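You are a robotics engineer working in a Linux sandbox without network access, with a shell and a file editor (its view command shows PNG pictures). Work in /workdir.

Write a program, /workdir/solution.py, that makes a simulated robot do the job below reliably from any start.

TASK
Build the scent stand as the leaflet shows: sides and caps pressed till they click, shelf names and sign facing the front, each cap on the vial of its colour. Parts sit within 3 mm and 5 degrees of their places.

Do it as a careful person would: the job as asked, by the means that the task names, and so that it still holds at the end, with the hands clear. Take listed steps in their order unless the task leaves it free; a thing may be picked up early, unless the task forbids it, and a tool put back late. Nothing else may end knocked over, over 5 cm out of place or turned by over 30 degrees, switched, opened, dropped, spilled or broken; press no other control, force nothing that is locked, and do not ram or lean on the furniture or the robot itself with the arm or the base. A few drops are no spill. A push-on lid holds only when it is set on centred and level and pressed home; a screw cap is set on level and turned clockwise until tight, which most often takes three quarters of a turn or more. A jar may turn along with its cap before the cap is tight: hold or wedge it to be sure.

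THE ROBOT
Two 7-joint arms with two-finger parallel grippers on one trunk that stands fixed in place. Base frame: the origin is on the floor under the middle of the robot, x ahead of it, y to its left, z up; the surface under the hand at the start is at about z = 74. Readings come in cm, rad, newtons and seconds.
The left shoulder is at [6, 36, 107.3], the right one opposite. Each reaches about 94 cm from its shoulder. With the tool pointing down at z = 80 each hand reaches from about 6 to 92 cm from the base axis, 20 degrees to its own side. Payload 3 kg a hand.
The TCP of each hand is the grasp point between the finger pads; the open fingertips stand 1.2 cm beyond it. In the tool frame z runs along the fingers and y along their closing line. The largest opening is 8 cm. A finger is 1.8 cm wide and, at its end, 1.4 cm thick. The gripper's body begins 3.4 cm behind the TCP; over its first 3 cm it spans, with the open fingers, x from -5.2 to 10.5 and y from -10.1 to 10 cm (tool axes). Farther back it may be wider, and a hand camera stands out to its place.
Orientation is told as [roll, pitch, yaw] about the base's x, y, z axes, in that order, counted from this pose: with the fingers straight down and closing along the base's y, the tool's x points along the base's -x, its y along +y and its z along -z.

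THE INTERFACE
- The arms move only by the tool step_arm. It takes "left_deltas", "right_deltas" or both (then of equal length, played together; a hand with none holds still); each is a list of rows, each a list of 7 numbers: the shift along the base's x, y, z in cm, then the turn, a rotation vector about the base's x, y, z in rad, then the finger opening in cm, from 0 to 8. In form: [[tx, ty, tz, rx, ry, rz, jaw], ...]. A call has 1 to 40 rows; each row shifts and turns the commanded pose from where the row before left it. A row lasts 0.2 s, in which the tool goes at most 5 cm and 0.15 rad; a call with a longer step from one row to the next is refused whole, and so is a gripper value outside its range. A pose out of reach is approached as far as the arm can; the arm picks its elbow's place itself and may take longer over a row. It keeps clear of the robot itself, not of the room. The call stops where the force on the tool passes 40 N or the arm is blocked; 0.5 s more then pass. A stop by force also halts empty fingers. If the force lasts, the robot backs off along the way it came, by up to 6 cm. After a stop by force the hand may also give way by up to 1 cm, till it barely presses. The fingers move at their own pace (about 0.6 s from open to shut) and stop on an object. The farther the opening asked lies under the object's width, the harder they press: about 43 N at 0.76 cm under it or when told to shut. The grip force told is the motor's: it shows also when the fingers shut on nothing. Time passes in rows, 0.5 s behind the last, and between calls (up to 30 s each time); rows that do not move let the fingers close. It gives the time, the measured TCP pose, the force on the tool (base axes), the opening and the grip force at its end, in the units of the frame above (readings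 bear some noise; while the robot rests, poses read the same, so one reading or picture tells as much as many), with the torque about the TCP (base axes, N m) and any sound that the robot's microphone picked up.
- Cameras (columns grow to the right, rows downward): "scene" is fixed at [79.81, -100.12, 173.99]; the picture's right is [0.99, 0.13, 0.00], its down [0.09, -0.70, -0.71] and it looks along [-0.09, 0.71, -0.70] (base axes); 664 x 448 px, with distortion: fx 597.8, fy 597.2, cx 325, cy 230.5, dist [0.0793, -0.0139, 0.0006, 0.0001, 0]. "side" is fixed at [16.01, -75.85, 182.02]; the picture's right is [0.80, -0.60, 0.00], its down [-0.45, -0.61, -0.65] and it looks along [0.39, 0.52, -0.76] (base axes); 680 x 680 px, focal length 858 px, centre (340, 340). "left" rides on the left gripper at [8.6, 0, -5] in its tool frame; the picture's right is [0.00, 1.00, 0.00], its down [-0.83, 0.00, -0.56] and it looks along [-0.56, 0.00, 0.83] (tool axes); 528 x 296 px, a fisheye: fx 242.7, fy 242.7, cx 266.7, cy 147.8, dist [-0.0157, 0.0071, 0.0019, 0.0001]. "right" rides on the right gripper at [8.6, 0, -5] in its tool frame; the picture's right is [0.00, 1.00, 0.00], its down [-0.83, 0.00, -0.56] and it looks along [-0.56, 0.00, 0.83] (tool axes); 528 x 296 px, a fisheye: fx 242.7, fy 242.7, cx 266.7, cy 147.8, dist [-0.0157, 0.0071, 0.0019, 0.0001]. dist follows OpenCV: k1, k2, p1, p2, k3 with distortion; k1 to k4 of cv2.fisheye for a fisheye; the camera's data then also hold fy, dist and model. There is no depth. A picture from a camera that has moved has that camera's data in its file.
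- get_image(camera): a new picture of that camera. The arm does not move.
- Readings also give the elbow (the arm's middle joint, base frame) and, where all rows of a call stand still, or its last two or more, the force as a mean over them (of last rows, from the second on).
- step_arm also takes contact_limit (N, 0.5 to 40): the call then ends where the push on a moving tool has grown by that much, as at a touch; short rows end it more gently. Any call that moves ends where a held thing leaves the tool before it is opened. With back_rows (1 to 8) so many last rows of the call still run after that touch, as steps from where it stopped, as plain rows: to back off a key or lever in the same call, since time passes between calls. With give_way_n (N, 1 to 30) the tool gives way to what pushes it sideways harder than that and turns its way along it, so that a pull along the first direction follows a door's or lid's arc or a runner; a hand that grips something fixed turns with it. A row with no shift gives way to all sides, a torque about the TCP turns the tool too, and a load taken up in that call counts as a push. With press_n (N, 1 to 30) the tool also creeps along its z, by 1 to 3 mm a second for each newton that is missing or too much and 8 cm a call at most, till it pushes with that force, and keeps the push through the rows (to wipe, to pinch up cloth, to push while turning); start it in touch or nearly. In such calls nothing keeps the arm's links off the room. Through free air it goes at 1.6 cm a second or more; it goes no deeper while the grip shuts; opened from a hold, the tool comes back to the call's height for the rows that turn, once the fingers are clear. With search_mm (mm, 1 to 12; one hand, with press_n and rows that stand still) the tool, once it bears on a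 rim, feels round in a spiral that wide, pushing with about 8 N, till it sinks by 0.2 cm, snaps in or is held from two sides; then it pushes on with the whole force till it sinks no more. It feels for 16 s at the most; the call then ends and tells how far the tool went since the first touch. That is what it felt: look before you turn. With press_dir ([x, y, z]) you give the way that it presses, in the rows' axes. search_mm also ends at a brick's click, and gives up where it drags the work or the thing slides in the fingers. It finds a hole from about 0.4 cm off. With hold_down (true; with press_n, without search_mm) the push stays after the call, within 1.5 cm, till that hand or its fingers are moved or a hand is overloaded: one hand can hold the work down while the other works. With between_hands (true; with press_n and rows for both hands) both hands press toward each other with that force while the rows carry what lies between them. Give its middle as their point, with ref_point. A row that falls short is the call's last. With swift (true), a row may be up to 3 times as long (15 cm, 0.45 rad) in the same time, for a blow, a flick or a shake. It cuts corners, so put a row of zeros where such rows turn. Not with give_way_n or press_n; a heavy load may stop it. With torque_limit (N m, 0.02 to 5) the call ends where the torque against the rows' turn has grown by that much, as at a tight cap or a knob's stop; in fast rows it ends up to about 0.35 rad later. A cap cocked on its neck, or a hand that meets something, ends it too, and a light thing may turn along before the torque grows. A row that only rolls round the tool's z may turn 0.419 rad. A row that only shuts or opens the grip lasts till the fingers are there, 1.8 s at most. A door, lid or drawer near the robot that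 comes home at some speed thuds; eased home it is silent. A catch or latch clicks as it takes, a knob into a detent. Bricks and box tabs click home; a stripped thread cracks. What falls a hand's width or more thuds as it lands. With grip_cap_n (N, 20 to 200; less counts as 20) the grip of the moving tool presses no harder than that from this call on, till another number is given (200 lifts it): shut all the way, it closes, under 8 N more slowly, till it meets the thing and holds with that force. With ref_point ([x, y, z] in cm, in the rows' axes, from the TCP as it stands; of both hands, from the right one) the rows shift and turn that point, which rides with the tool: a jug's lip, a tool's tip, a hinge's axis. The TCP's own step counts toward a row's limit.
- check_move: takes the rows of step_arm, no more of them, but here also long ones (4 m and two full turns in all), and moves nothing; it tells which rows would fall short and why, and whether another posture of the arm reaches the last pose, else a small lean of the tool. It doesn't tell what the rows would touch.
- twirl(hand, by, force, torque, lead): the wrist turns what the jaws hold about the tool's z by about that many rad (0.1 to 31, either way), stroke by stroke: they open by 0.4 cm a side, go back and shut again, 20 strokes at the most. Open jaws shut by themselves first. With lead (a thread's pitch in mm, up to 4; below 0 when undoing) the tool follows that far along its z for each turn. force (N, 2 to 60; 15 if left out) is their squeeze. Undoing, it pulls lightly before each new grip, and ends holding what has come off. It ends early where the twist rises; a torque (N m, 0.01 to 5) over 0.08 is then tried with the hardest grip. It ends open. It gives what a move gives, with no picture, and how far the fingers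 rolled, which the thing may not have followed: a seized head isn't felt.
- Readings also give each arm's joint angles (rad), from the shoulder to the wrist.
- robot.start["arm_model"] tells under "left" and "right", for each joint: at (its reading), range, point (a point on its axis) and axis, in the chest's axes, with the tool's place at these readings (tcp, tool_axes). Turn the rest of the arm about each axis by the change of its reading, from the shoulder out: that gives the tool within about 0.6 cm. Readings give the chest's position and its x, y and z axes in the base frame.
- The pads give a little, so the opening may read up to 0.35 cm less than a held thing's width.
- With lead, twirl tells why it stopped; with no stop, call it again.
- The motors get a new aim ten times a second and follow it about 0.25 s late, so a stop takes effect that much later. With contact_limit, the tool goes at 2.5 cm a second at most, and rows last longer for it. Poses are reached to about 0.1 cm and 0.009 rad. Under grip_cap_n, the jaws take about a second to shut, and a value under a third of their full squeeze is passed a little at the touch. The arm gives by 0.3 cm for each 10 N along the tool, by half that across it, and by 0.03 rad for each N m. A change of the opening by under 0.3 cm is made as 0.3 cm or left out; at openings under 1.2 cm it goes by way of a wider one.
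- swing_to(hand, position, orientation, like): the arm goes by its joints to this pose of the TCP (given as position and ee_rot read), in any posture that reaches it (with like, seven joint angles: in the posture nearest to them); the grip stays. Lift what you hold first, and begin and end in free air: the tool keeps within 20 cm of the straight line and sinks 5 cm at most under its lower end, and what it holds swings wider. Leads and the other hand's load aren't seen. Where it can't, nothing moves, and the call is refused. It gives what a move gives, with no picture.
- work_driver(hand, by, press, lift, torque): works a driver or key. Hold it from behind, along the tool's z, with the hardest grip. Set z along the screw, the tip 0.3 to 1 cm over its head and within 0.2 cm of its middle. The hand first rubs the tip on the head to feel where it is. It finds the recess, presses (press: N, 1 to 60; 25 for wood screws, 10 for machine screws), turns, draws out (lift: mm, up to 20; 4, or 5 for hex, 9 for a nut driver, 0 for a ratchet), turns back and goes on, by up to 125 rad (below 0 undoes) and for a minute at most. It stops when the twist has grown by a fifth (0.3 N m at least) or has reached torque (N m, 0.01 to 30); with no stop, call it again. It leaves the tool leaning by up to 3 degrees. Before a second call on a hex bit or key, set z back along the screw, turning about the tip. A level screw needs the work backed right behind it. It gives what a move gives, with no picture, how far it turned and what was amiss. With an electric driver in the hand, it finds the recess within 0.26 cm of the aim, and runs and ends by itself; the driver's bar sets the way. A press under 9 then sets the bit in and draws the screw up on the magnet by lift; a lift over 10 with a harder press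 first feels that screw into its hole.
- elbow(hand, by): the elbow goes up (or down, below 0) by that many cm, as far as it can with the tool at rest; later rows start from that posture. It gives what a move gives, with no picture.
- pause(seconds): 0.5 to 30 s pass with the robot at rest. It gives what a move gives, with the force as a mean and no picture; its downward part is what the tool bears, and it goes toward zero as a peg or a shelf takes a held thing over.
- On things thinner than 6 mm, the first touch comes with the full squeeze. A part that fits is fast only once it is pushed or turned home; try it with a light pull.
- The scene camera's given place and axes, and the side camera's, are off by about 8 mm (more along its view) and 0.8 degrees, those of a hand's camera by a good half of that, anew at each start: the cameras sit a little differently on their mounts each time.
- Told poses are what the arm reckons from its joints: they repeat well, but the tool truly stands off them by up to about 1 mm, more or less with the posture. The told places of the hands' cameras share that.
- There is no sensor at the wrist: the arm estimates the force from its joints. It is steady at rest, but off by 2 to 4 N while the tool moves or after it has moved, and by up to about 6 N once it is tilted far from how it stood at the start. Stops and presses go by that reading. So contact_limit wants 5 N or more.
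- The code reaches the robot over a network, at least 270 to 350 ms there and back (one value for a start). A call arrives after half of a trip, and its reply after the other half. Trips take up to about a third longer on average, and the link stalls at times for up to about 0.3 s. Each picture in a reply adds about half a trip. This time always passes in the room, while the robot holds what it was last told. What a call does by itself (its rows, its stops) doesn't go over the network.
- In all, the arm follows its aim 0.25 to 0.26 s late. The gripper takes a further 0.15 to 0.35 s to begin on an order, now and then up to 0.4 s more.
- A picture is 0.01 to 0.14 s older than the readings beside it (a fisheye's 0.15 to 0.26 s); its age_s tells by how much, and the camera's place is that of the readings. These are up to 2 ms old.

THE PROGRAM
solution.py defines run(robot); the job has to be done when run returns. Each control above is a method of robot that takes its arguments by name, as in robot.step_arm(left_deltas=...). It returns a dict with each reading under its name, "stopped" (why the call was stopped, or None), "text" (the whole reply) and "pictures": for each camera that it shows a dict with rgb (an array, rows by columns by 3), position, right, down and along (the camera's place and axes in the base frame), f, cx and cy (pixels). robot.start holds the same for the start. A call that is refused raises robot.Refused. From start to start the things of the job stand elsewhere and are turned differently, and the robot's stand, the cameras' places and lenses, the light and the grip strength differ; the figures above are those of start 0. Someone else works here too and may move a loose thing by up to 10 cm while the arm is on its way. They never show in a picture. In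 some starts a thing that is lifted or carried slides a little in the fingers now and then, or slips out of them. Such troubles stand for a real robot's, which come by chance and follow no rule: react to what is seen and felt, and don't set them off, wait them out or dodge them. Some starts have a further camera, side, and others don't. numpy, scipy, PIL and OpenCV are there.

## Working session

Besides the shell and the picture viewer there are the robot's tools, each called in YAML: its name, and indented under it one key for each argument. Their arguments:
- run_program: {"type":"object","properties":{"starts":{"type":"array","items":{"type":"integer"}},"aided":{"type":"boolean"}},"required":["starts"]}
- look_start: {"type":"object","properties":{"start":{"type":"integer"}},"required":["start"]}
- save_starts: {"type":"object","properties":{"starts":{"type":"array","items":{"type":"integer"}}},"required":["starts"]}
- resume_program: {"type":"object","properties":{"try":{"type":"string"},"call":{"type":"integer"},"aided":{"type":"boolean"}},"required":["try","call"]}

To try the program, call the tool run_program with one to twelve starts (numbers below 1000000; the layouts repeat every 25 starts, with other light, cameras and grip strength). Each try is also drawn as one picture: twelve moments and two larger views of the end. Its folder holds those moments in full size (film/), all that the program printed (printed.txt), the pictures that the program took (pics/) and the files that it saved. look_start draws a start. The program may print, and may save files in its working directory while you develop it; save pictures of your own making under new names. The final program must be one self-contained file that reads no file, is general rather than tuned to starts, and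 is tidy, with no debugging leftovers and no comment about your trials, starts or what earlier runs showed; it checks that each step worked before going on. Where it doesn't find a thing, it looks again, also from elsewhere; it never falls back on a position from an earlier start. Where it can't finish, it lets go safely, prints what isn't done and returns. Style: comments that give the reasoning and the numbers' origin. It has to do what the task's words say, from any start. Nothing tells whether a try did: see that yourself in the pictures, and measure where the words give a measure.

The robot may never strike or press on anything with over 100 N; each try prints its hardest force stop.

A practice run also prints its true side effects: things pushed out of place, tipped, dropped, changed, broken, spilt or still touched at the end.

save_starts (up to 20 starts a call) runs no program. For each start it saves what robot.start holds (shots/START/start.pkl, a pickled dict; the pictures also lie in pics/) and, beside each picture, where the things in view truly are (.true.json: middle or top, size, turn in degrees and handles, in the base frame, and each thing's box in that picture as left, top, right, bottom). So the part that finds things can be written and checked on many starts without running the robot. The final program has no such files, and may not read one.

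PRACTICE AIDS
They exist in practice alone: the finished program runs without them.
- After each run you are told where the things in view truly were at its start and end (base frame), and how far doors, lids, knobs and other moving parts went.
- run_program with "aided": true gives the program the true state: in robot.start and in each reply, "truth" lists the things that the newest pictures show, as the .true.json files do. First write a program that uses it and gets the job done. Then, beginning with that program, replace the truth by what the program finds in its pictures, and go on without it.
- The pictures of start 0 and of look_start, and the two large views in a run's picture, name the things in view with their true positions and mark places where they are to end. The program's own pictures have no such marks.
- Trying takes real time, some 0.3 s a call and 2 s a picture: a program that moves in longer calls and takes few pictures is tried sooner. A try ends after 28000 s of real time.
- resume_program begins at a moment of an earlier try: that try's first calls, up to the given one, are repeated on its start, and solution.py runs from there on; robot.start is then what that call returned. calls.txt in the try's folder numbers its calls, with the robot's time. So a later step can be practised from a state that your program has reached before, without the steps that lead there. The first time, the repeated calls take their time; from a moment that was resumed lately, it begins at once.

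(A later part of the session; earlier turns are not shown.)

```bash
cd /workdir && cat src/25_gripper.py src/30_sight.py
```

```text
# ---------------------------------------------------------------------------
# The gripper's shape (from the robot's description and its own pictures), and how it can hold each part
# ---------------------------------------------------------------------------

FINGERTIP = 1.2  # beyond the TCP


def finger_boxes(opening):
    """Both fingers, in the tool frame: the slim end, then the shank that thickens outward."""
    inner = opening / 2
    pieces = ((0.9, 1.4, -0.6, FINGERTIP), (1.0, 2.0, -1.5, -0.6), (1.1, 2.6, -3.4, -1.5))
    return [((-half_width, y, back), (half_width, y + thickness, front))
            for half_width, thickness, back, front in pieces for y in (inner, -inner - thickness)]


BODY_BOXES = (((-2.2, -10.3, -6.0), (2.2, 10.3, -3.4)),    # the body widens toward the wrist
              ((-3.2, -10.3, -11.0), (3.2, 10.3, -6.0)),
              ((-5.4, -2.0, -8.6), (0, 2.0, -4.6)),        # the box on its back
              ((7.4, -1.5, -8.5), (11.4, 1.5, -4.9)),      # the camera
              ((0, -1.5, -10.5), (10.5, 1.5, -7.0)),       # the camera's stalk
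              ((-4.6, -4.6, -24.0), (4.6, 4.6, -11.0)))    # flange and last link
# In the forearm's frame: the wrist's housing, the cheek that passes it on one side, and the forearm proper.
FOREARM_BOXES = (((-5, -5, -5), (5, 3, 5)), ((-22, 3, -5), (5, 13, 5)), ((-36, -5.5, -5.5), (-18, 5.5, 5.5)))


def surface(boxes, step):
    """Points on the faces of boxes."""
    grids = [lattice(low, high, step) for low, high in boxes]
    return np.vstack([grid[box_distance(grid, *box) > -1e-6] for grid, box in zip(grids, boxes)])


@cache
def finger_points(opening):
    return surface(finger_boxes(opening), 0.7)


BODY_POINTS = np.vstack([surface(BODY_BOXES[:-1], 1.1), surface(BODY_BOXES[-1:], 2.5)])
FOREARM_POINTS = surface(FOREARM_BOXES, 2.5)

# The tool's pose in the part's frame; the opening to come in with; the part's width there; and
# how good a grip it is, 0 being the best.
Grip = namedtuple('Grip', 'tool opening width flaw')
PLAY = 1.3  # the fingers come in opened this much wider than the part

# Where a part can be held: a point between the pads, the part's axis along which they close, its width there,
# how far beyond the TCP that point may lie (the fingertips must stay off the table), and the flaw.
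SITES = {
    # Best is the third step: it is over the tenon, so a press does not tip the side, and near the middle of its weight.
    # The second step and the post leave the arm more freedom.  A fallen side is taken by an edge or a corner.
    'side': [((0, 2.7, 6.8), 'x', 1.2, (0,), 0),
             ((0, -2.4, 3.8), 'x', 1.2, (0,), 0.45),
             ((0, 7.8, 12.4), 'x', 1.2, (0,), 0.7),
             ((0, -2.4, 1.925), 'z', 5.85, (0.8, 1.1), 0.8),
             ((0, 7.8, 10.5), 'y', 1.8, (0.8, 1.1), 0.9),
             ((0, -7.6, 0.925), 'z', 1.85, (0.8, 1.1), 1.2),
             *(((0, y, 0.9), 'x', 1.2, (0,), 1.0) for y in (-7.5, 0, 7.5))],
    # Off its middle, a plank's weight twists it in the pads.  One that stands on edge is taken by its faces.
    'shelf': [*(((x, 0, 0.9), 'y', 4.8, (0.55, 0.75, 0.95, 1.15), (x / 7) ** 2) for x in (-6.8, -3.4, 0, 3.4, 6.8)),
              *(((x, 0, 0.9), 'z', 1.8, (0, 1.7), (x / 7) ** 2) for x in (-6.8, 0, 6.8))],
    # By its faces, upright or upside down; or, fallen flat, by its edges.
    'sign': [*(((x, 0, z), 'y', 1.8, (0,), 0.15 * (z - 2.4) + (x / 7) ** 2)
               for x in (-6, -3, 0, 3, 6) for z in (2.4, 3.0, 3.6)),
             *(((x, 0, 0.7), 'y', 1.8, (0,), 0.8 + (x / 7) ** 2) for x in (-6, 0, 6)),
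             *(((x, 0, 2.1), 'z', 4.2, (0.55, 0.85), (x / 7) ** 2) for x in (-6, -3, 0, 3, 6))],
    # Round parts are held across; one that has fallen over may also be taken by its ends.
    'vial': [*(((0, 0, z), 'y', 3.0, (back,), 0.15 * abs(z - 3) + 0.4 * (z < 2))
               for z, back in ((3, 0.2), (3.3, 0.3), (3.5, 0.5), (1.2, 0.2))),
             ((0, 0, VIAL_HEIGHT / 2), 'z', VIAL_HEIGHT, (0.2,), 1.0)],
    'cap': [((0, 0, 0.9), 'y', 2.7, (0.5, 0.65, 0.8, 0.95), 0),
            ((0, 0, 0.9), 'z', CAP_HEIGHT, (0.2,), 1.0),
            *(((0, 0, z), 'y', 2.7, (0.95,), 0.5) for z in (0.45, 1.35))]}
CLOSING_ALONG = {'x': tool_axes(90), 'y': tool_axes(0), 'z': about('x', 90) @ tool_axes(0)}


@cache
def plain_grips(shape):
    """Grips at the SITES from all round, but for those in which the gripper would run into the part."""
    grips = []
    for point, axis, width, backs, flaw in SITES[shape.kind]:
        rolls = (0, 180) if shape.boxes or axis == 'z' else (0,)  # across a round part, its own spin gives the other
        for back, lean, roll in itertools.product(backs, range(-180, 180, 5), rolls):
            axes = CLOSING_ALONG[axis] @ about('y', lean) @ about('z', roll)
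            grip = Grip(pose(point - back * axes[:, 2], axes), width + PLAY, width, flaw + 0.5 * (back - backs[0]))
            gripper = np.vstack([finger_points(grip.opening), BODY_POINTS[::3]])
            if shape.distance(apply(grip.tool, gripper)).min() > 0.25:
                grips.append(grip)
    return grips


def pocket_grips(shape, leans, ends):
    """A shelf can be pinched from pocket to pocket, which needs no room beside it and lets the tool lean out
    to a far one; or, less firmly, from a pocket to one of its `ends`."""
    wall = np.sqrt(POCKET_RADIUS ** 2 - 0.9 ** 2)  # where a finger's two corners meet a pocket's wall
    inner, outer, end = POCKET_X - wall, POCKET_X + wall, shape.high[0]
    pinches = [(0, 2 * inner, 0.3)] + [(sign * (outer + end) / 2, end - outer, 1.2) for sign in ends]
    grips = []
    for (x, width, flaw), heading, lean in itertools.product(pinches, (90, -90), leans):
        axes = tool_axes(heading, lean)
        corner = np.array([x, 0, PLANK - POCKET_DEPTH + 0.15])  # the fingers' lowest corner just clears the floor
        tcp = corner + (0.9 * abs(axes[2, 0]) - 0.45 * axes[2, 2]) * UP - (FINGERTIP - 0.45) * axes[:, 2]
        grips.append(Grip(pose(tcp, axes), width + 1.2, width, flaw + (lean / 35) ** 2))
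    return grips


def grips_for(thing):
    """Leaning by over 20 degrees, a finger has only one corner in a pocket: a squeeze would drive it up the wall."""
    pockets = thing.kind == 'shelf' and tilt_of(thing.pose[:3, 2]) < 40  # it may lean on something
    return plain_grips(thing.shape) + (pocket_grips(thing.shape, range(-20, 21, 4), (-1, 1)) if pockets else [])


def touches(frame, point, headings, leans, flaw=0):
    """Ways to put the shut fingertips, or their lower edge, on a point; they are laid out in `frame`, with z up."""
    return [Grip(frame @ pose(point + 0.9 * abs(axes[2, 0]) * UP - FINGERTIP * axes[:, 2], axes), 0, 0, flaw)
            for axes in itertools.starmap(tool_axes, itertools.product(headings, leans))]


def pushes_for(thing):
    """Shut fingertips on a cap's top, or on the peg that stands over the middle of a side's tenon."""
    point = np.array([0, PEG_YS[1], STEP_TOPS[1] + PEG]) if thing.kind == 'side' else CAP_HEIGHT * UP
    return touches(pose(), point, range(0, 360, 90), range(-20, 21, 5))


def drags_for(thing):
    """Ways to slide a part over the table.  Without a squeeze, one corner of each finger in a shelf's pockets
    is enough, and surest.  Anything follows the fingertips that bear on it, as they have more friction than the
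    table; borne on at an end, a long part may turn, but that end comes along."""
    drags = pocket_grips(thing.shape, range(-40, 41, 4), ()) if thing.kind == 'shelf' and thing.upright else []
    skin = apply(thing.pose, thing.shape.skin)
    middle = skin.mean(axis=0)
    around = (skin - middle)[:, :2]
    lengthwise = np.linalg.eigh(around.T @ around)[1][:, -1]
    for along in {0, min(0, (around @ lengthwise).min() + 3), max(0, (around @ lengthwise).max() - 3)}:
        under = np.linalg.norm(around - along * lengthwise, axis=1) < 1.6  # the fingertips span 3.2 cm
        point = np.r_[middle[:2] + along * lengthwise, skin[under, 2].max(initial=middle[2]) + 0.3]
        drags += touches(inverse(thing.pose), point, range(0, 360, 15), range(-40, 41, 10), 2 + abs(along) / 4)
    return drags

# ---------------------------------------------------------------------------
# Sight: pictures of the hand cameras, and fitting the parts' edges to them
# ---------------------------------------------------------------------------

# Tones of the parts, measured against the table's so that light and colour cast drop out: ranges of
# hue (degrees in the plane of log red/green and log blue/green), saturation (the distance in that
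# plane) and log brightness.
TONES = {'red': ((-14, 10), (0.5, 2.0), (-2.0, 0.4)),
         'orange': ((-55, -21), (0.5, 1.6), (-1.9, 0.4)),
         'yellow': ((-98, -70), (0.45, 2.0), (-1.7, 0.7)),
         'green': ((-168, -112), (0.22, 1.5), (-2.1, 0.4)),
         'blue': ((102, 152), (0.28, 1.3), (-2.0, 0.4)),
         'purple': ((45, 85), (0.28, 1.3), (-1.9, 0.5)),
         'pink': ((0, 43), (0.16, 0.6), (-1.0, 0.8)),
         'brown': ((-46, -15), (0.17, 0.62), (-1.7, 0.0)),
         'beech': ((-72, -47), (0.17, 0.85), (-1.4, 0.6)),
         'glass': ((-45, 12), (0.25, 1.1), (-4.0, -1.2)),
         'cream': ((-200, 200), (-1, 0.22), (0.12, 2.0)),
         'black': ((-200, 200), (-1, 0.2), (-4.0, -0.42))}  # facing up it mirrors the ceiling, and is only dark grey
TONE_BLUR = (8, 0.1, 0.12)  # the ranges fade out over this much

# All that the arms reach of the table.
AREA = np.array([[18.0, -66.0], [104.0, 66.0]])


def hue_of(tone):
    """A tone's direction in (log red/green, log blue/green, log brightness)."""
    return about('z', np.mean(TONES[tone][0]))[:, 0]


def likeness(tones, tone):
    """How well each of an array of hues, saturations and brightnesses is one of the TONES, from 0 to 1."""
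    low, high = np.float32(TONES[tone]).T
    return np.clip(0.5 + np.minimum(tones - low, high - tones) / np.float32(TONE_BLUR), 0, 1).prod(axis=-1)


def plane(area, z, step):
    """A grid of points over an area, at one height."""
    x, y = np.meshgrid(*(np.arange(low, high + 1e-6, step) for low, high in area.T), indexing='ij')
    return np.stack([x, y, z + 0 * x], axis=-1)


def unhidden(eye, points, things):
    """Which points are seen from `eye` past all the things."""
    seen = np.ones(len(points), bool)
    sights = unit(points - eye)
    for thing in things:
        toward, into = thing.middle - eye, inverse(thing.pose)
        near = seen & (toward @ toward - np.maximum(sights @ toward, 0) ** 2 < thing.shape.radius ** 2)
        if near.any():
            seen[near] = ~thing.shape.hides(apply(into, eye), apply(into, points[near]))
    return seen


def edge_strength(slopes):
    """From 0 to 1: grain gives slopes of up to 3 levels a pixel, a clear edge has 15 or more."""
    return np.clip((slopes - 3) / 12, 0, 1)


class View:
    """One picture of a hand camera."""

    FIELD = 250  # px from the centre; beyond it the fisheye's picture darkens

    def __init__(self, arm, picture, tool, opening):
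        self.arm, self.tool = arm, tool
        self.wobble = np.eye(4)  # error of this one reading of the arm's pose
        self.focal = np.array([picture['f'], picture['fy']])
        self.centre = np.array([picture['cx'], picture['cy']])
        self.distortion = [*picture['dist'][::-1], 1]
        self.rgb = cv2.GaussianBlur(picture['rgb'].astype(np.float32), (0, 0), 0.5)
        self.size = np.array(self.rgb.shape[1::-1])
        self.usable = np.zeros(self.rgb.shape[:2], np.uint8)
        cv2.circle(self.usable, tuple(int(c) for c in self.size // 2), self.FIELD, 1, -1)
        self.usable[:4] = self.usable[-4:] = 0
        for low, high in finger_boxes(opening):
            self.paint(self.usable, apply(tool, lattice(np.subtract(low, 0.1), np.add(high, 0.1), 1)), 0)

    @property
    def camera(self):
        return self.tool @ self.arm.told_mount @ self.arm.mount @ self.wobble

    def project(self, points):
        local = apply(inverse(self.camera), points)
        radial = np.hypot(local[..., 0], local[..., 1]) + 1e-9
        angle = np.minimum(np.arctan2(radial, local[..., 2]), 1.4)  # beyond this all is out of the picture
        scale = angle * np.polyval(self.distortion, angle ** 2) / radial
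        return local[..., :2] * scale[..., None] * self.focal + self.centre

    def paint(self, image, points, value):
        """Fill the outline that a convex set of points has in the picture."""
        cv2.fillConvexPoly(image, cv2.convexHull(np.round(self.project(points)).astype(np.int32)), value)

    def covered(self, things):
        mask = np.zeros_like(self.usable)
        for thing in things:
            for corners in thing.shape.hulls:
                self.paint(mask, apply(thing.pose, corners), 1)
        return mask

    def at(self, image, pixels):
        """Values of an image at the nearest pixels; its border stands for all outside."""
        columns, rows = np.moveaxis(np.clip(np.round(pixels), 0, self.size - 1).astype(int), -1, 0)
        return image[rows, columns]

    def logs(self):
        """Log red/green, log blue/green and log brightness; 10 levels are added to calm the dark."""
        red, green, blue = np.moveaxis(np.log(self.rgb + 10), 2, 0)
        return np.dstack([red - green, blue - green, np.log(self.rgb.mean(axis=2) + 10)])

    @cached_property
    def tones(self):
        """Hue, saturation and brightness of each pixel, against the table's.

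        The table is the commonest of the nearly grey colours.  Its brightness is taken locally, for the shadows.
        """
        inside = np.zeros_like(self.usable)
        self.paint(inside, plane(AREA * (1, 0.75) + [[12, 0], [-12, 0]], TABLE, 4).reshape(-1, 3), 1)
        inside &= self.usable
        logs = self.logs()
        chroma, bright = logs[..., :2], logs[..., 2]
        lit = chroma[(inside > 0) & (bright > 4)]
        counts, reds, blues = np.histogram2d(*lit.T, (24, 32), [[-0.12, 0.12], [-0.3, 0.02]])
        red, blue = np.unravel_index(ndimage.gaussian_filter(counts, 1.5).argmax(), counts.shape)
        chroma = chroma - np.float32([reds[red:red + 2].mean(), blues[blue:blue + 2].mean()])
        saturation = np.linalg.norm(chroma, axis=2)
        table = np.float32(inside * (saturation < 0.05) * (bright > 3.8)) + 1e-6
        usual = np.average(bright, weights=table)
        local = (cv2.blur(table * bright, (91, 91)) + 0.02 * usual) / (cv2.blur(table, (91, 91)) + 0.02)
        return np.dstack([np.degrees(np.arctan2(chroma[..., 1], chroma[..., 0])), saturation, bright - local])

    @cached_property
    def plain(self):
        """Pixels that are grey and even, like the bare table."""
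        _, saturation, bright = cv2.split(self.tones)
        spread = cv2.morphologyEx(cv2.GaussianBlur(bright, (0, 0), 0.8), cv2.MORPH_GRADIENT, np.ones((5, 5), np.uint8))
        return (cv2.blur(saturation, (3, 3)) < 0.08) & (spread < 0.2) & (bright > -0.9)

    @cached_property
    def edges(self):
        """How clearly each pixel lies on an edge, from 0 to 1."""
        slopes = np.dstack([cv2.Sobel(self.rgb, cv2.CV_32F, *order) / 8 for order in ((1, 0), (0, 1))])
        return cv2.GaussianBlur(edge_strength(np.linalg.norm(slopes, axis=2)), (0, 0), 0.7)

    def shows(self, points, things):
        """Which points are in the picture, with neither the fingers nor one of the things before them."""
        shown = self.at(self.usable, self.project(points)) > 0
        shown[shown] = unhidden(self.camera[:3, 3], points[shown], things)
        return shown

    def edge_samples(self, things):
        """Points on the things' visible edges that have no parallel edge so near that the two would blur.

        Gives the points, the edges' normals in the picture, and the index of each point's thing.
        """
        parts = []
        for index, thing in enumerate(things):
            points, tangents, numbers = thing.shape.outline(apply(inverse(thing.pose), self.camera[:3, 3]))
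            parts.append((apply(thing.pose, points), tangents @ thing.pose[:3, :3].T, numbers + 1000 * index))
        points, tangents, numbers = (np.concatenate(part) for part in zip(*parts))
        shown = self.shows(points, things)
        points, tangents, numbers = points[shown], tangents[shown], numbers[shown]
        pixels = self.project(points)
        normals = unit(self.project(points + 0.01 * tangents) - pixels)[:, ::-1] * (-1, 1)
        first, second = cKDTree(pixels).query_pairs(6, output_type='ndarray').T
        close = ((numbers[first] != numbers[second])
                 & (np.abs((normals[first] * normals[second]).sum(axis=1)) > 0.8)
                 & (np.abs(((pixels[first] - pixels[second]) * normals[first]).sum(axis=1)) < 2.5))
        alone = np.ones(len(points), bool)
        alone[first[close]] = alone[second[close]] = False
        return points[alone], normals[alone], numbers[alone] // 1000

    def edge_offsets(self, points, normals, reach):
        """How far along its normal the picture's edge lies from each point (px), and a weight from 0 to 1."""
        steps = np.arange(-reach - 1.5, reach + 1.51, 0.5)
        line = self.project(points)[:, None] + normals[:, None] * steps[:, None]
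        profile = 0
        for aside in (-1, 0, 1):
            where = (line + aside * normals[:, None, ::-1] * (-1, 1)).astype(np.float32)
            profile = profile + cv2.remap(self.rgb, where[..., 0], where[..., 1], cv2.INTER_CUBIC) / 3
        slope, steps = np.linalg.norm(profile[:, 4:] - profile[:, :-4], axis=2) / 2, steps[3:-3]
        before, here, after = slope[:, :-2], slope[:, 1:-1], slope[:, 2:]
        peaks = here * (here >= before) * (here > after)
        best = np.arange(len(points)), np.argmax(peaks * np.exp(-(steps / reach) ** 2), axis=1)
        between = 0.25 * (before - after) / np.minimum(before - 2 * here + after, -1e-6)
        return (steps + np.clip(between, -0.5, 0.5))[best], edge_strength(peaks[best])

    def pull(self, points, normals):
        """How each point's picture moves along its normal as the point moves along x, y and z (px/cm)."""
        moved = self.project(points[:, None] + 0.01 * np.eye(3)) - self.project(points)[:, None]
        return (moved * normals[:, None]).sum(axis=2) / 0.01


def twist(values):
    return pose(values[:3], turn(values[3:]))


def leverage(pull, points, frame):
    """Change of the edge offsets with the shift and turn of a frame that carries the points."""
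    return np.c_[pull @ frame[:3, :3], np.cross(points - frame[:3, 3], pull) @ frame[:3, :3]]


class Body:
    """Things that move as one in a fit, and how far they may: shifts (cm) and turns (rad) in a frame."""

    def __init__(self, things, slack, frame=None):
        self.things, self.slack = things, np.array(slack, float)
        self.frame = pose(things[0].middle) if frame is None else frame
        self.moved = np.zeros(6)
        self.support = self.samples = 0  # share of the edge samples that met an edge, and their number
        self.weakest = 0                 # that share among the edges that pin it down in its least sure direction

    def move(self, values):
        motion = self.frame @ twist(values) @ inverse(self.frame)
        for thing in self.things:
            thing.pose = motion @ thing.pose
        self.frame, self.moved = motion @ self.frame, self.moved + values

    def rate(self, met, change):
        """A plank that has moved along its length still meets most edges, so each direction is rated too."""
        self.samples, self.support = len(met), met.sum() / max(len(met), 1)
        across = unit(change[:, :3]) @ np.array([turn(UP * angle)[0] for angle in np.radians(range(0, 180, 10))]).T
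        self.weakest = ((met @ across ** 2 + 1) / ((across ** 2).sum(axis=0) + 1)).min()


MOUNT_SLACK = np.repeat([0.5, 0.01], 3)     # as the robot's description gives it
WOBBLE_SLACK = np.repeat([0.04, 0.0015], 3)


def as_values(matrix):
    return np.r_[matrix[:3, 3], turn_between(np.eye(4), matrix)]


def fit(views, bodies, things, reaches, calibrate=False):
    """Move the bodies till their edges lie on the pictures' edges.

    `things` are all that may be in view.  Each round looks for edges within one of `reaches` (px).
    With `calibrate`, the cameras' mounts are fitted too.
    """
    arms = list({view.arm: None for view in views}) if calibrate else []
    wobbling = views if len(views) > 1 else []
    slack = np.concatenate([body.slack for body in bodies] + [MOUNT_SLACK] * len(arms) + [WOBBLE_SLACK] * len(wobbling))
    block = {item: slice(6 * k, 6 * k + 6) for k, item in enumerate(bodies + arms + wobbling)}
    owner = np.array([next((k for k, body in enumerate(bodies) if thing in body.things), -1) for thing in things])

    def equations(view, reach):
        """For the bodies' edge samples in a view: how their offsets change with the unknowns, what those offsets
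        are, how clear the edges are, and whose they are."""
        points, normals, index = view.edge_samples(things)
        points, normals, owners = (values[owner[index] >= 0] for values in (points, normals, owner[index]))
        if not len(points):
            return None
        pull, change = view.pull(points, normals), np.zeros((len(points), len(slack)))
        for k in np.unique(owners):
            own = owners == k
            change[own, block[bodies[k]]] = leverage(pull[own], points[own], bodies[k].frame)
        for item in {view, view.arm} & block.keys():
            change[:, block[item]] = -leverage(pull, points, view.camera)
        return change, *view.edge_offsets(points, normals, reach), owners

    def improve(reach):
        stacked = [np.concatenate(part) for part in zip(*filter(None, (equations(view, reach) for view in views)))]
        if not stacked:
            return
        change, offsets, strengths, owners = stacked
        gone = np.concatenate([body.moved for body in bodies] + [as_values(arm.mount) for arm in arms]
                              + [as_values(view.wobble) for view in wobbling])
        step = np.zeros(len(slack))
        for _ in range(5):  # least squares, reweighted so that stray edges count for little
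            errors = offsets - change @ step
            weights = strengths / (1 + (errors / (0.3 * reach)) ** 2) ** 2
            step = np.linalg.solve(change.T * weights @ change + np.diag(slack ** -2),
                                   weights * offsets @ change - gone / slack ** 2)
        for k, body in enumerate(bodies):
            body.move(step[block[body]])
            body.rate(((np.abs(errors) < 1) & (strengths > 0.1))[owners == k], change[owners == k, block[body]])
        for arm in arms:
            arm.mount = arm.mount @ twist(step[block[arm]])
        for view in wobbling:
            view.wobble = view.wobble @ twist(step[block[view]])

    for reach in reaches:
        improve(reach)
```

```bash
cd /workdir && cat src/35_finder.py
```

```text
# ---------------------------------------------------------------------------
# Finding the parts
# ---------------------------------------------------------------------------

class Room:
    """What the pictures show besides the kit: where the table is, and what else stands on it."""

    HEIGHTS = np.arange(1.5, 21, 1.5)  # above the table; higher up the gripper is clear of all

    def __init__(self, views):
        self.grid = plane(AREA, TABLE, 1)
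        votes = np.array([self.votes(view, view.plain, self.grid) for view in views]).sum(axis=0)
        patches, _ = ndimage.label(ndimage.binary_opening(votes[0] > 0.55 * votes[1], np.ones((3, 3))))
        largest = patches == np.argmax(np.bincount(patches.ravel())[1:]) + 1
        table = np.zeros(largest.shape, np.uint8)
        cv2.fillConvexPoly(table, cv2.convexHull(np.argwhere(largest)[:, ::-1].astype(np.int32)), 1)
        table = np.maximum.accumulate(table, axis=0)  # things hide its back, which is out of reach
        self.inland = ndimage.distance_transform_edt(np.pad(table, ((1, 0), (0, 0))))[1:]
        self.cells = self.grid[self.inland > 5][:, None] + self.HEIGHTS[:, None] * UP
        self.counts = np.zeros((2, *self.cells.shape[:2]), int)
        self.clutter = self.grid[..., 2].copy()  # height of what is not of the kit

    @staticmethod
    def votes(view, mask, points):
        pixels = view.project(points)
        seen = view.at(view.usable, pixels) > 0
        return np.array([seen & (view.at(mask, pixels) > 0), seen])

    def under(self, points):
        cells = np.clip(np.round(points[..., :2] - AREA[0]).astype(int), 0, np.array(self.inland.shape) - 1)
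        return cells[..., 0], cells[..., 1]

    def from_edge(self, points):
        """How far inside the table's edge points lie."""
        return self.inland[self.under(points)]

    def in_clutter(self, points):
        return points[..., 2] < self.clutter[self.under(points)]

    def table_in(self, view):
        """The pixels that look toward the table; beyond its edge are the dark floor and the robot."""
        mask = np.zeros_like(view.usable)
        view.paint(mask, self.grid[self.inland > 1], 1)
        return mask & view.usable

    def carve(self, views, things):
        """Space is empty where the bare table or a part of the kit is seen through it."""
        for view in views:
            kit = cv2.dilate(view.covered(things), np.ones((7, 7)))
            clear = cv2.morphologyEx(kit | view.plain, cv2.MORPH_CLOSE, np.ones((3, 3)))
            self.counts += self.votes(view, cv2.erode(clear, np.ones((5, 5))), self.cells)
        clear, seen = self.counts
        filled = (seen > 0) & (clear < np.minimum(2, 0.5 * seen))
        filled = np.minimum.accumulate(filled, axis=1)  # nothing floats
        self.clutter[self.inland > 5] = TABLE + (filled * self.HEIGHTS).max(axis=1)


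ON_TABLE = (1.0, 1.0, 0.005, 0.0005, 0.0005, 0.1)  # slack of a thing that rests flat
ANY_WAY = (1.0, 1.0, 1.0, 0.2, 0.2, 0.2)


def shaken(shape, poses, shift, swing, random, freedom=np.ones(6)):
    """Poses of a shape, each moved at random about its middle, in the ways that `freedom` allows."""
    steps = random.normal(size=(len(poses), 6)) * np.repeat([shift, swing], 3) * freedom
    middles, poses = carried(poses, [shape.middle])[:, 0], poses.copy()
    poses[:, :3, :3] = Rotation.from_rotvec(steps[:, 3:]).as_matrix() @ poses[:, :3, :3]
    poses[:, :3, 3] = middles + steps[:, :3] - poses[:, :3, :3] @ shape.middle
    return poses


class Traces:
    """For each cell of a space, how much the views show a shape's colour there, and an edge of that colour.

    A point inside a solid has its colour from wherever it is seen, and a point on an edge lies on an edge in
    most pictures.  The colour finds a thing from afar; the edges tell it from a like thing that it lies on.
    """

    STEP = 0.5
    LEVEL = np.array([1, 1, 0, 0, 0, 1])
    ROUNDS, CHILDREN, GUESSES = 16, 6, 10

    def __init__(self, shape, views, room, others, area, heights):
        self.shape, self.random = shape, np.random.default_rng(0)
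        levels = np.arange(min(heights), max(heights), self.STEP) + self.STEP / 2
        self.grid = np.stack([np.float32(plane(area, z, self.STEP)) for z in levels], axis=2)
        images = {view: self.image(view, room) for view in views}
        self.tint, self.edges = np.moveaxis(in_batches(self.gather, self.grid, 20, images, room, others), -1, 0).copy()
        probes = self.random.uniform(shape.low - 2, shape.high + 2, (20000, 3))
        distances, count = shape.distance(probes), int(40 + 6 * shape.radius)
        self.inside, self.around = probes[distances < 0][:count], probes[(distances > 0.5) & (distances < 1.8)][:count]
        self.rim = self.random.permutation(shape.edge_points)[:count]

    def image(self, view, room):
        """For each pixel that counts: the shape's colour, edges of that colour, and 1."""
        tint = np.max([likeness(view.tones, tone) / (1 if tone == self.shape.tone else 2)
                       for tone in set(self.shape.tones)], axis=0)
        edges = view.edges * (0.3 + 0.7 * cv2.dilate(tint, np.ones((5, 5))))  # deep shade has no colour
        return np.dstack([tint, edges, np.ones_like(tint)]) * room.table_in(view)[..., None]

    @staticmethod
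    def gather(points, images, room, others):
        """The mean colour and edges that the images show at some points."""
        sums = sum(view.at(image, view.project(points)) for view, image in images.items())
        means = sums[..., :2] / (sums[..., 2:] + 0.5) * (room.from_edge(points) > 2)[..., None]
        for other in others:  # their edges are accounted for, and nothing can be inside them
            near = np.linalg.norm(points - other.middle, axis=-1) < other.shape.radius + 1
            distances = other.shape.distance(apply(inverse(other.pose), points[near]))
            means[near] = np.c_[np.where(distances < -0.3, -0.5, means[near, 0]), means[near, 1] * (distances > 0.4)]
        return means

    def match(self, poses):
        """How well each pose has the shape's colour inside, none around, and edges on its own."""
        def mean(batch, values, points):
            cells = (carried(batch, points) - self.grid[0, 0, 0]) / self.STEP
            return ndimage.map_coordinates(values, cells.T, order=1, mode='grid-constant').mean(axis=0)

        terms = (1, self.tint, self.inside), (-0.8, self.tint, self.around), (1.5, self.edges, self.rim)
        return sum(weight * in_batches(mean, poses, 3000, values, points) for weight, values, points in terms)

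    def trials(self, rest, freedom, count):
        """Random poses that each have an edge on a cell with one.  Most fallen things have a face nearly level."""
        poses = np.tile(pose() if rest is None else rest, (count, 1, 1))
        if rest is None:
            poses[:, :3, :3] = self.random.choice(FACES, count)
            poses = shaken(self.shape, poses, 0, 0.25, self.random)
        poses = shaken(self.shape, poses, 0, 10, self.random, self.LEVEL)
        weights = self.edges.ravel().astype(float) ** 4 + 1e-12
        cells = self.random.choice(self.grid.reshape(-1, 3), count, p=weights / weights.sum())
        anchors = np.einsum('nij,nj->ni', poses[:, :3, :3], self.random.choice(self.rim, count))
        poses[:, :3, 3] += (cells - anchors - poses[:, :3, 3]) * freedom[:3]
        return poses

    def fittest(self, poses, matches, count):
        """The best poses.  No neighbourhood gets more than a fifth, lest the white leaflet take all places."""
        poses = poses[np.argsort(-matches)]
        squares = carried(poses, [self.shape.middle])[:, 0, :2] // (2 + self.shape.radius / 2) @ (1, 1000)
        chosen = np.concatenate([np.flatnonzero(squares == square)[:count // 5] for square in np.unique(squares)])
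        return poses[np.sort(chosen)[:count]]

    def guesses(self, rest):
        """The best few distinct poses: moved level from `rest`, or if that is None, lying in any way.

        Ever fewer trials climb by ever smaller random steps.  Six unknowns need more of them than three.
        """
        freedom, climbers, rivals = (np.ones(6), 3000, 5) if rest is None else (self.LEVEL, 400, 2)
        poses = self.trials(rest, freedom, 30000)
        matches = self.match(poses)
        for size, count in np.geomspace((1, climbers), (0.1, 150), self.ROUNDS):
            poses, shift = self.fittest(poses, matches, int(count)), size * min(1.2, 0.3 * self.shape.radius)
            brood = np.array([poses] + [shaken(self.shape, poses, shift, 0.25 * size, self.random, freedom)
                                        for _ in range(self.CHILDREN)])
            matches = self.match(brood.reshape(-1, 4, 4)).reshape(len(brood), -1)
            poses, matches = brood[matches.argmax(axis=0), np.arange(len(poses))], matches.max(axis=0)
        kept = []
        for guess in poses[np.argsort(-matches)][:np.sum(matches > max(0.05, 0.3 * matches.max()))]:
            gaps = [self.shape.distance(apply(inverse(other) @ guess, self.inside)) for other in kept]
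            if (len(kept) < self.GUESSES and sum(gap.min() < 0 for gap in gaps) < rivals
                    and all(gap.max() > 0.06 * self.shape.radius + 0.3 for gap in gaps)):
                kept.append(guess)
        return kept


def colour_match(thing, views, things):
    """The share of a thing's visible skin that has its colour; a half if none shows, as of a vial from above."""
    shape = thing.shape
    coloured = shape.tones == shape.tone
    points, normals = apply(thing.pose, shape.skin[coloured]), shape.normals[coloured] @ thing.pose[:3, :3].T
    total, weights = 0.0005, 0.001  # as much as two points weigh at the usual distance
    for view in views:
        toward = view.camera[:3, 3] - points
        facing = (unit(toward) * normals).sum(axis=1)
        shown = facing > 0.3
        shown[shown] = view.shows(points[shown], things)
        # Each point counts by its size in the picture; tops count most, as they have the best light.
        weight = facing / (toward ** 2).sum(axis=1) * (1 + 3 * np.maximum(normals[:, 2], 0))
        total += weight[shown] @ likeness(view.at(view.tones, view.project(points[shown])), shape.tone)
        weights += weight[shown].sum()
    return total / weights


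def shown_share(thing, views, things):
    """The largest share of a thing's skin that one of the views shows; a free view shows about half."""
    skin = apply(thing.pose, thing.shape.skin + 0.05 * thing.shape.normals)
    return max(view.shows(skin, things).mean() for view in views)


def neighbours(thing, others):
    return [other for other in others
            if np.linalg.norm(other.middle - thing.middle) < other.shape.radius + thing.shape.radius + 1]


def core_of(thing):
    """Points a little under a thing's skin: they are inside it even if its fit is off."""
    return apply(thing.pose, thing.shape.skin - 0.35 * thing.shape.normals)


# The shapes have no holes, so these reach some way into each other.
MATES = ({'side', 'rack'}, {'side', 'board'}, {'side', 'shelf'}, {'side', 'sign'}, {'shelf', 'vial'}, {'vial', 'cap'})


def overlap(thing, others):
    """Whether a thing lies inside the table or one of the others."""
    for other in neighbours(thing, others):
        inside = other.shape.distance(apply(inverse(other.pose), core_of(thing))) < -0.2
        if inside.mean() > (0.45 if {thing.kind, other.kind} in MATES else 0.08):
            return True
    return apply(thing.pose, thing.shape.skin)[:, 2].min() < TABLE - 0.4


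def beneath(thing, other):
    """Whether some of a thing lies inside another or under it, so that it could not be lifted alone."""
    columns = core_of(thing)[:, None] + np.arange(0, 20, 0.8)[:, None] * UP  # steps finer than the thinnest part
    return other.shape.distance(apply(inverse(other.pose), columns)).min() < -0.1


def steady(thing, others):
    """Whether a thing's middle lies over the points where it touches the table or the others."""
    skin = apply(thing.pose, thing.shape.skin)
    borne = skin[:, 2] < TABLE + 0.45
    for other in neighbours(thing, others):
        borne |= other.shape.distance(apply(inverse(other.pose), skin)) < 0.5
    footprint = np.float32(skin[borne, :2])
    return borne.any() and cv2.pointPolygonTest(cv2.convexHull(footprint), tuple(skin.mean(axis=0)[:2]), True) > -0.3


def flips(thing, axes='xyz'):
    """A thing's pose, and that pose turned over about each of its own axes: the outline hardly changes."""
    middle = pose(thing.shape.skin.mean(axis=0))
    axes = [] if thing.kind == 'side' else set(axes) & set('x' if thing.round else 'xyz')
    return [thing.pose] + [thing.pose @ middle @ pose(axes=about(axis, 180)) @ inverse(middle) for axis in sorted(axes)]


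def quality(thing, views, others, slack, reaches=(8, 5, 3)):
    """Fit a thing to the views, and tell how well its edges and colour bear its pose out, from 0 to 1."""
    body, things = Body([thing], slack), others + [thing]
    fit(views, [body], things, reaches)
    if overlap(thing, others):
        return 0
    return body.support * body.samples / (body.samples + 8) * np.sqrt(colour_match(thing, views, things))


def search(thing, views, room, others, area, rest):
    """Where a thing may be, if it stands as in `rest` but for a level move: pairs of a quality and a pose."""
    traces = Traces(thing.shape, views, room, others, area, apply(rest, thing.shape.skin)[:, 2])
    return [(quality(trial, views, others, ON_TABLE), trial.pose) for trial in map(thing.at, traces.guesses(rest))]


def search_fallen(thing, views, room, others, area, hints):
    """The same for a thing that may lie in any way.  The poses in `hints` are tried too."""
    def rated(guesses):
        # Six unknowns fit anything a little better than three.  What looks unsteady may lean on something unknown.
        return [(quality(trial, views, others, ANY_WAY) * (0.9 if steady(trial, others) else 0.45), trial.pose)
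                for trial in map(thing.at, guesses)]

    turns = [np.eye(3), about('x', -90)] + [about('y', 90), about('y', -90)] * (thing.kind == 'side')
    finds = [find for axes in turns for find in search(thing, views, room, others, area, resting(thing.shape, axes))]
    traces = Traces(thing.shape, views, room, others, area, (TABLE, TABLE + 20))
    finds += rated(traces.guesses(None) + hints)
    for _ in range(2):  # the best find may be the wrong way up, or have caught the next edge over
        found, where = best_of(finds)
        if found:
            nearby = shaken(thing.shape, np.array([where] * 8), 0.6, 0.05, traces.random)
            finds += rated([*flips(thing.at(where))[1:], *nearby])
    # Where something has stood from the start, a find is more likely a look-alike from another kit.
    return [(found * (1 - room.in_clutter(core_of(thing.at(where))).mean() / 3), where) for found, where in finds]


def mark_evidence(thing, views, things):
    """Above 0 if a thing's mark is where its pose puts it, below 0 if that face is blank; a good view counts 1."""
    normal, ink, blank, colour = thing.shape.mark
    evidence = 0
    for view in views:
        toward = view.camera[:3, 3] - apply(thing.pose, ink.mean(axis=0))
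        sharpness = unit(toward) @ thing.pose[:3, :3] @ normal * view.focal[0] / np.linalg.norm(toward)  # px/cm
        patches = [apply(thing.pose, points) for points in (ink, blank)]
        shown = [view.shows(points, things) for points in patches]
        if sharpness > 2 and min(part.mean() for part in shown) > 0.6:
            image = cv2.blur(view.logs() @ np.float32(colour), (2, 2))
            inked, plain = (np.median(view.at(image, view.project(points[part])))
                            for points, part in zip(patches, shown))
            # A blank face gives up to 0.1, a mark from 0.27 on.
            evidence += np.clip((inked - plain - 0.18) / 0.12, -1, 1) * min(sharpness / 4.5, 1.3) ** 2
    return evidence


def edge_evidence(thing, views, others):
    """Grows with each edge of a thing that is met, and falls with each that is missed: a shelf's pockets in one
    view count 1 either way."""
    body = Body([thing], np.repeat([0.05, 0.005], 3))
    fit(views, [body], others + [thing], (3, 3))
    return body.samples * (body.support - 0.45) / 25


HELD_SLACK = (0.04, 0.03, 0.5, 0.01, 0.03, 0.015)  # flat pads let a thing slide down, and swing about the closing line


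def held_pose(thing, view, others):
    """Where a thing truly is in the fingers that see it, and the share of its edges that bear this out.

    It may have slid between the pads, so the fit starts from many such slides.  The pose that it had
    is preferred a little, and kept unless the fit moves the thing by more than its own error.
    """
    trials = []
    level = unit(np.cross(view.tool[:3, 1], UP - 0.01 * view.tool[:3, 2]))
    frame = pose(view.tool[:3, 3], np.c_[level, view.tool[:3, 1], np.cross(level, view.tool[:3, 1])])
    swings = (0,) if thing.kind == 'cap' else (0, -0.1, 0.1, -0.2, 0.2)  # a cap is held by its middle
    for drop, swing in itertools.product((0, 0.4, 0.8, 1.2, 1.8), swings):
        trial = thing.at(frame @ twist([0, 0, -drop, 0, swing, 0]) @ inverse(frame) @ thing.pose)
        body = Body([trial], HELD_SLACK, frame)
        fit([view], [body], others + [trial], (9, 5, 3))
        gone = np.linalg.norm(apply(trial.pose, thing.shape.skin) - apply(thing.pose, thing.shape.skin), axis=1).mean()
        merit = (body.support + body.weakest) / 2 * body.samples / (body.samples + 5) - 0.25 * np.sqrt(gone)
        trials.append((merit, (trial.pose if gone > 0.3 else thing.pose, body.support)))
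    return best_of(trials)[1]
```

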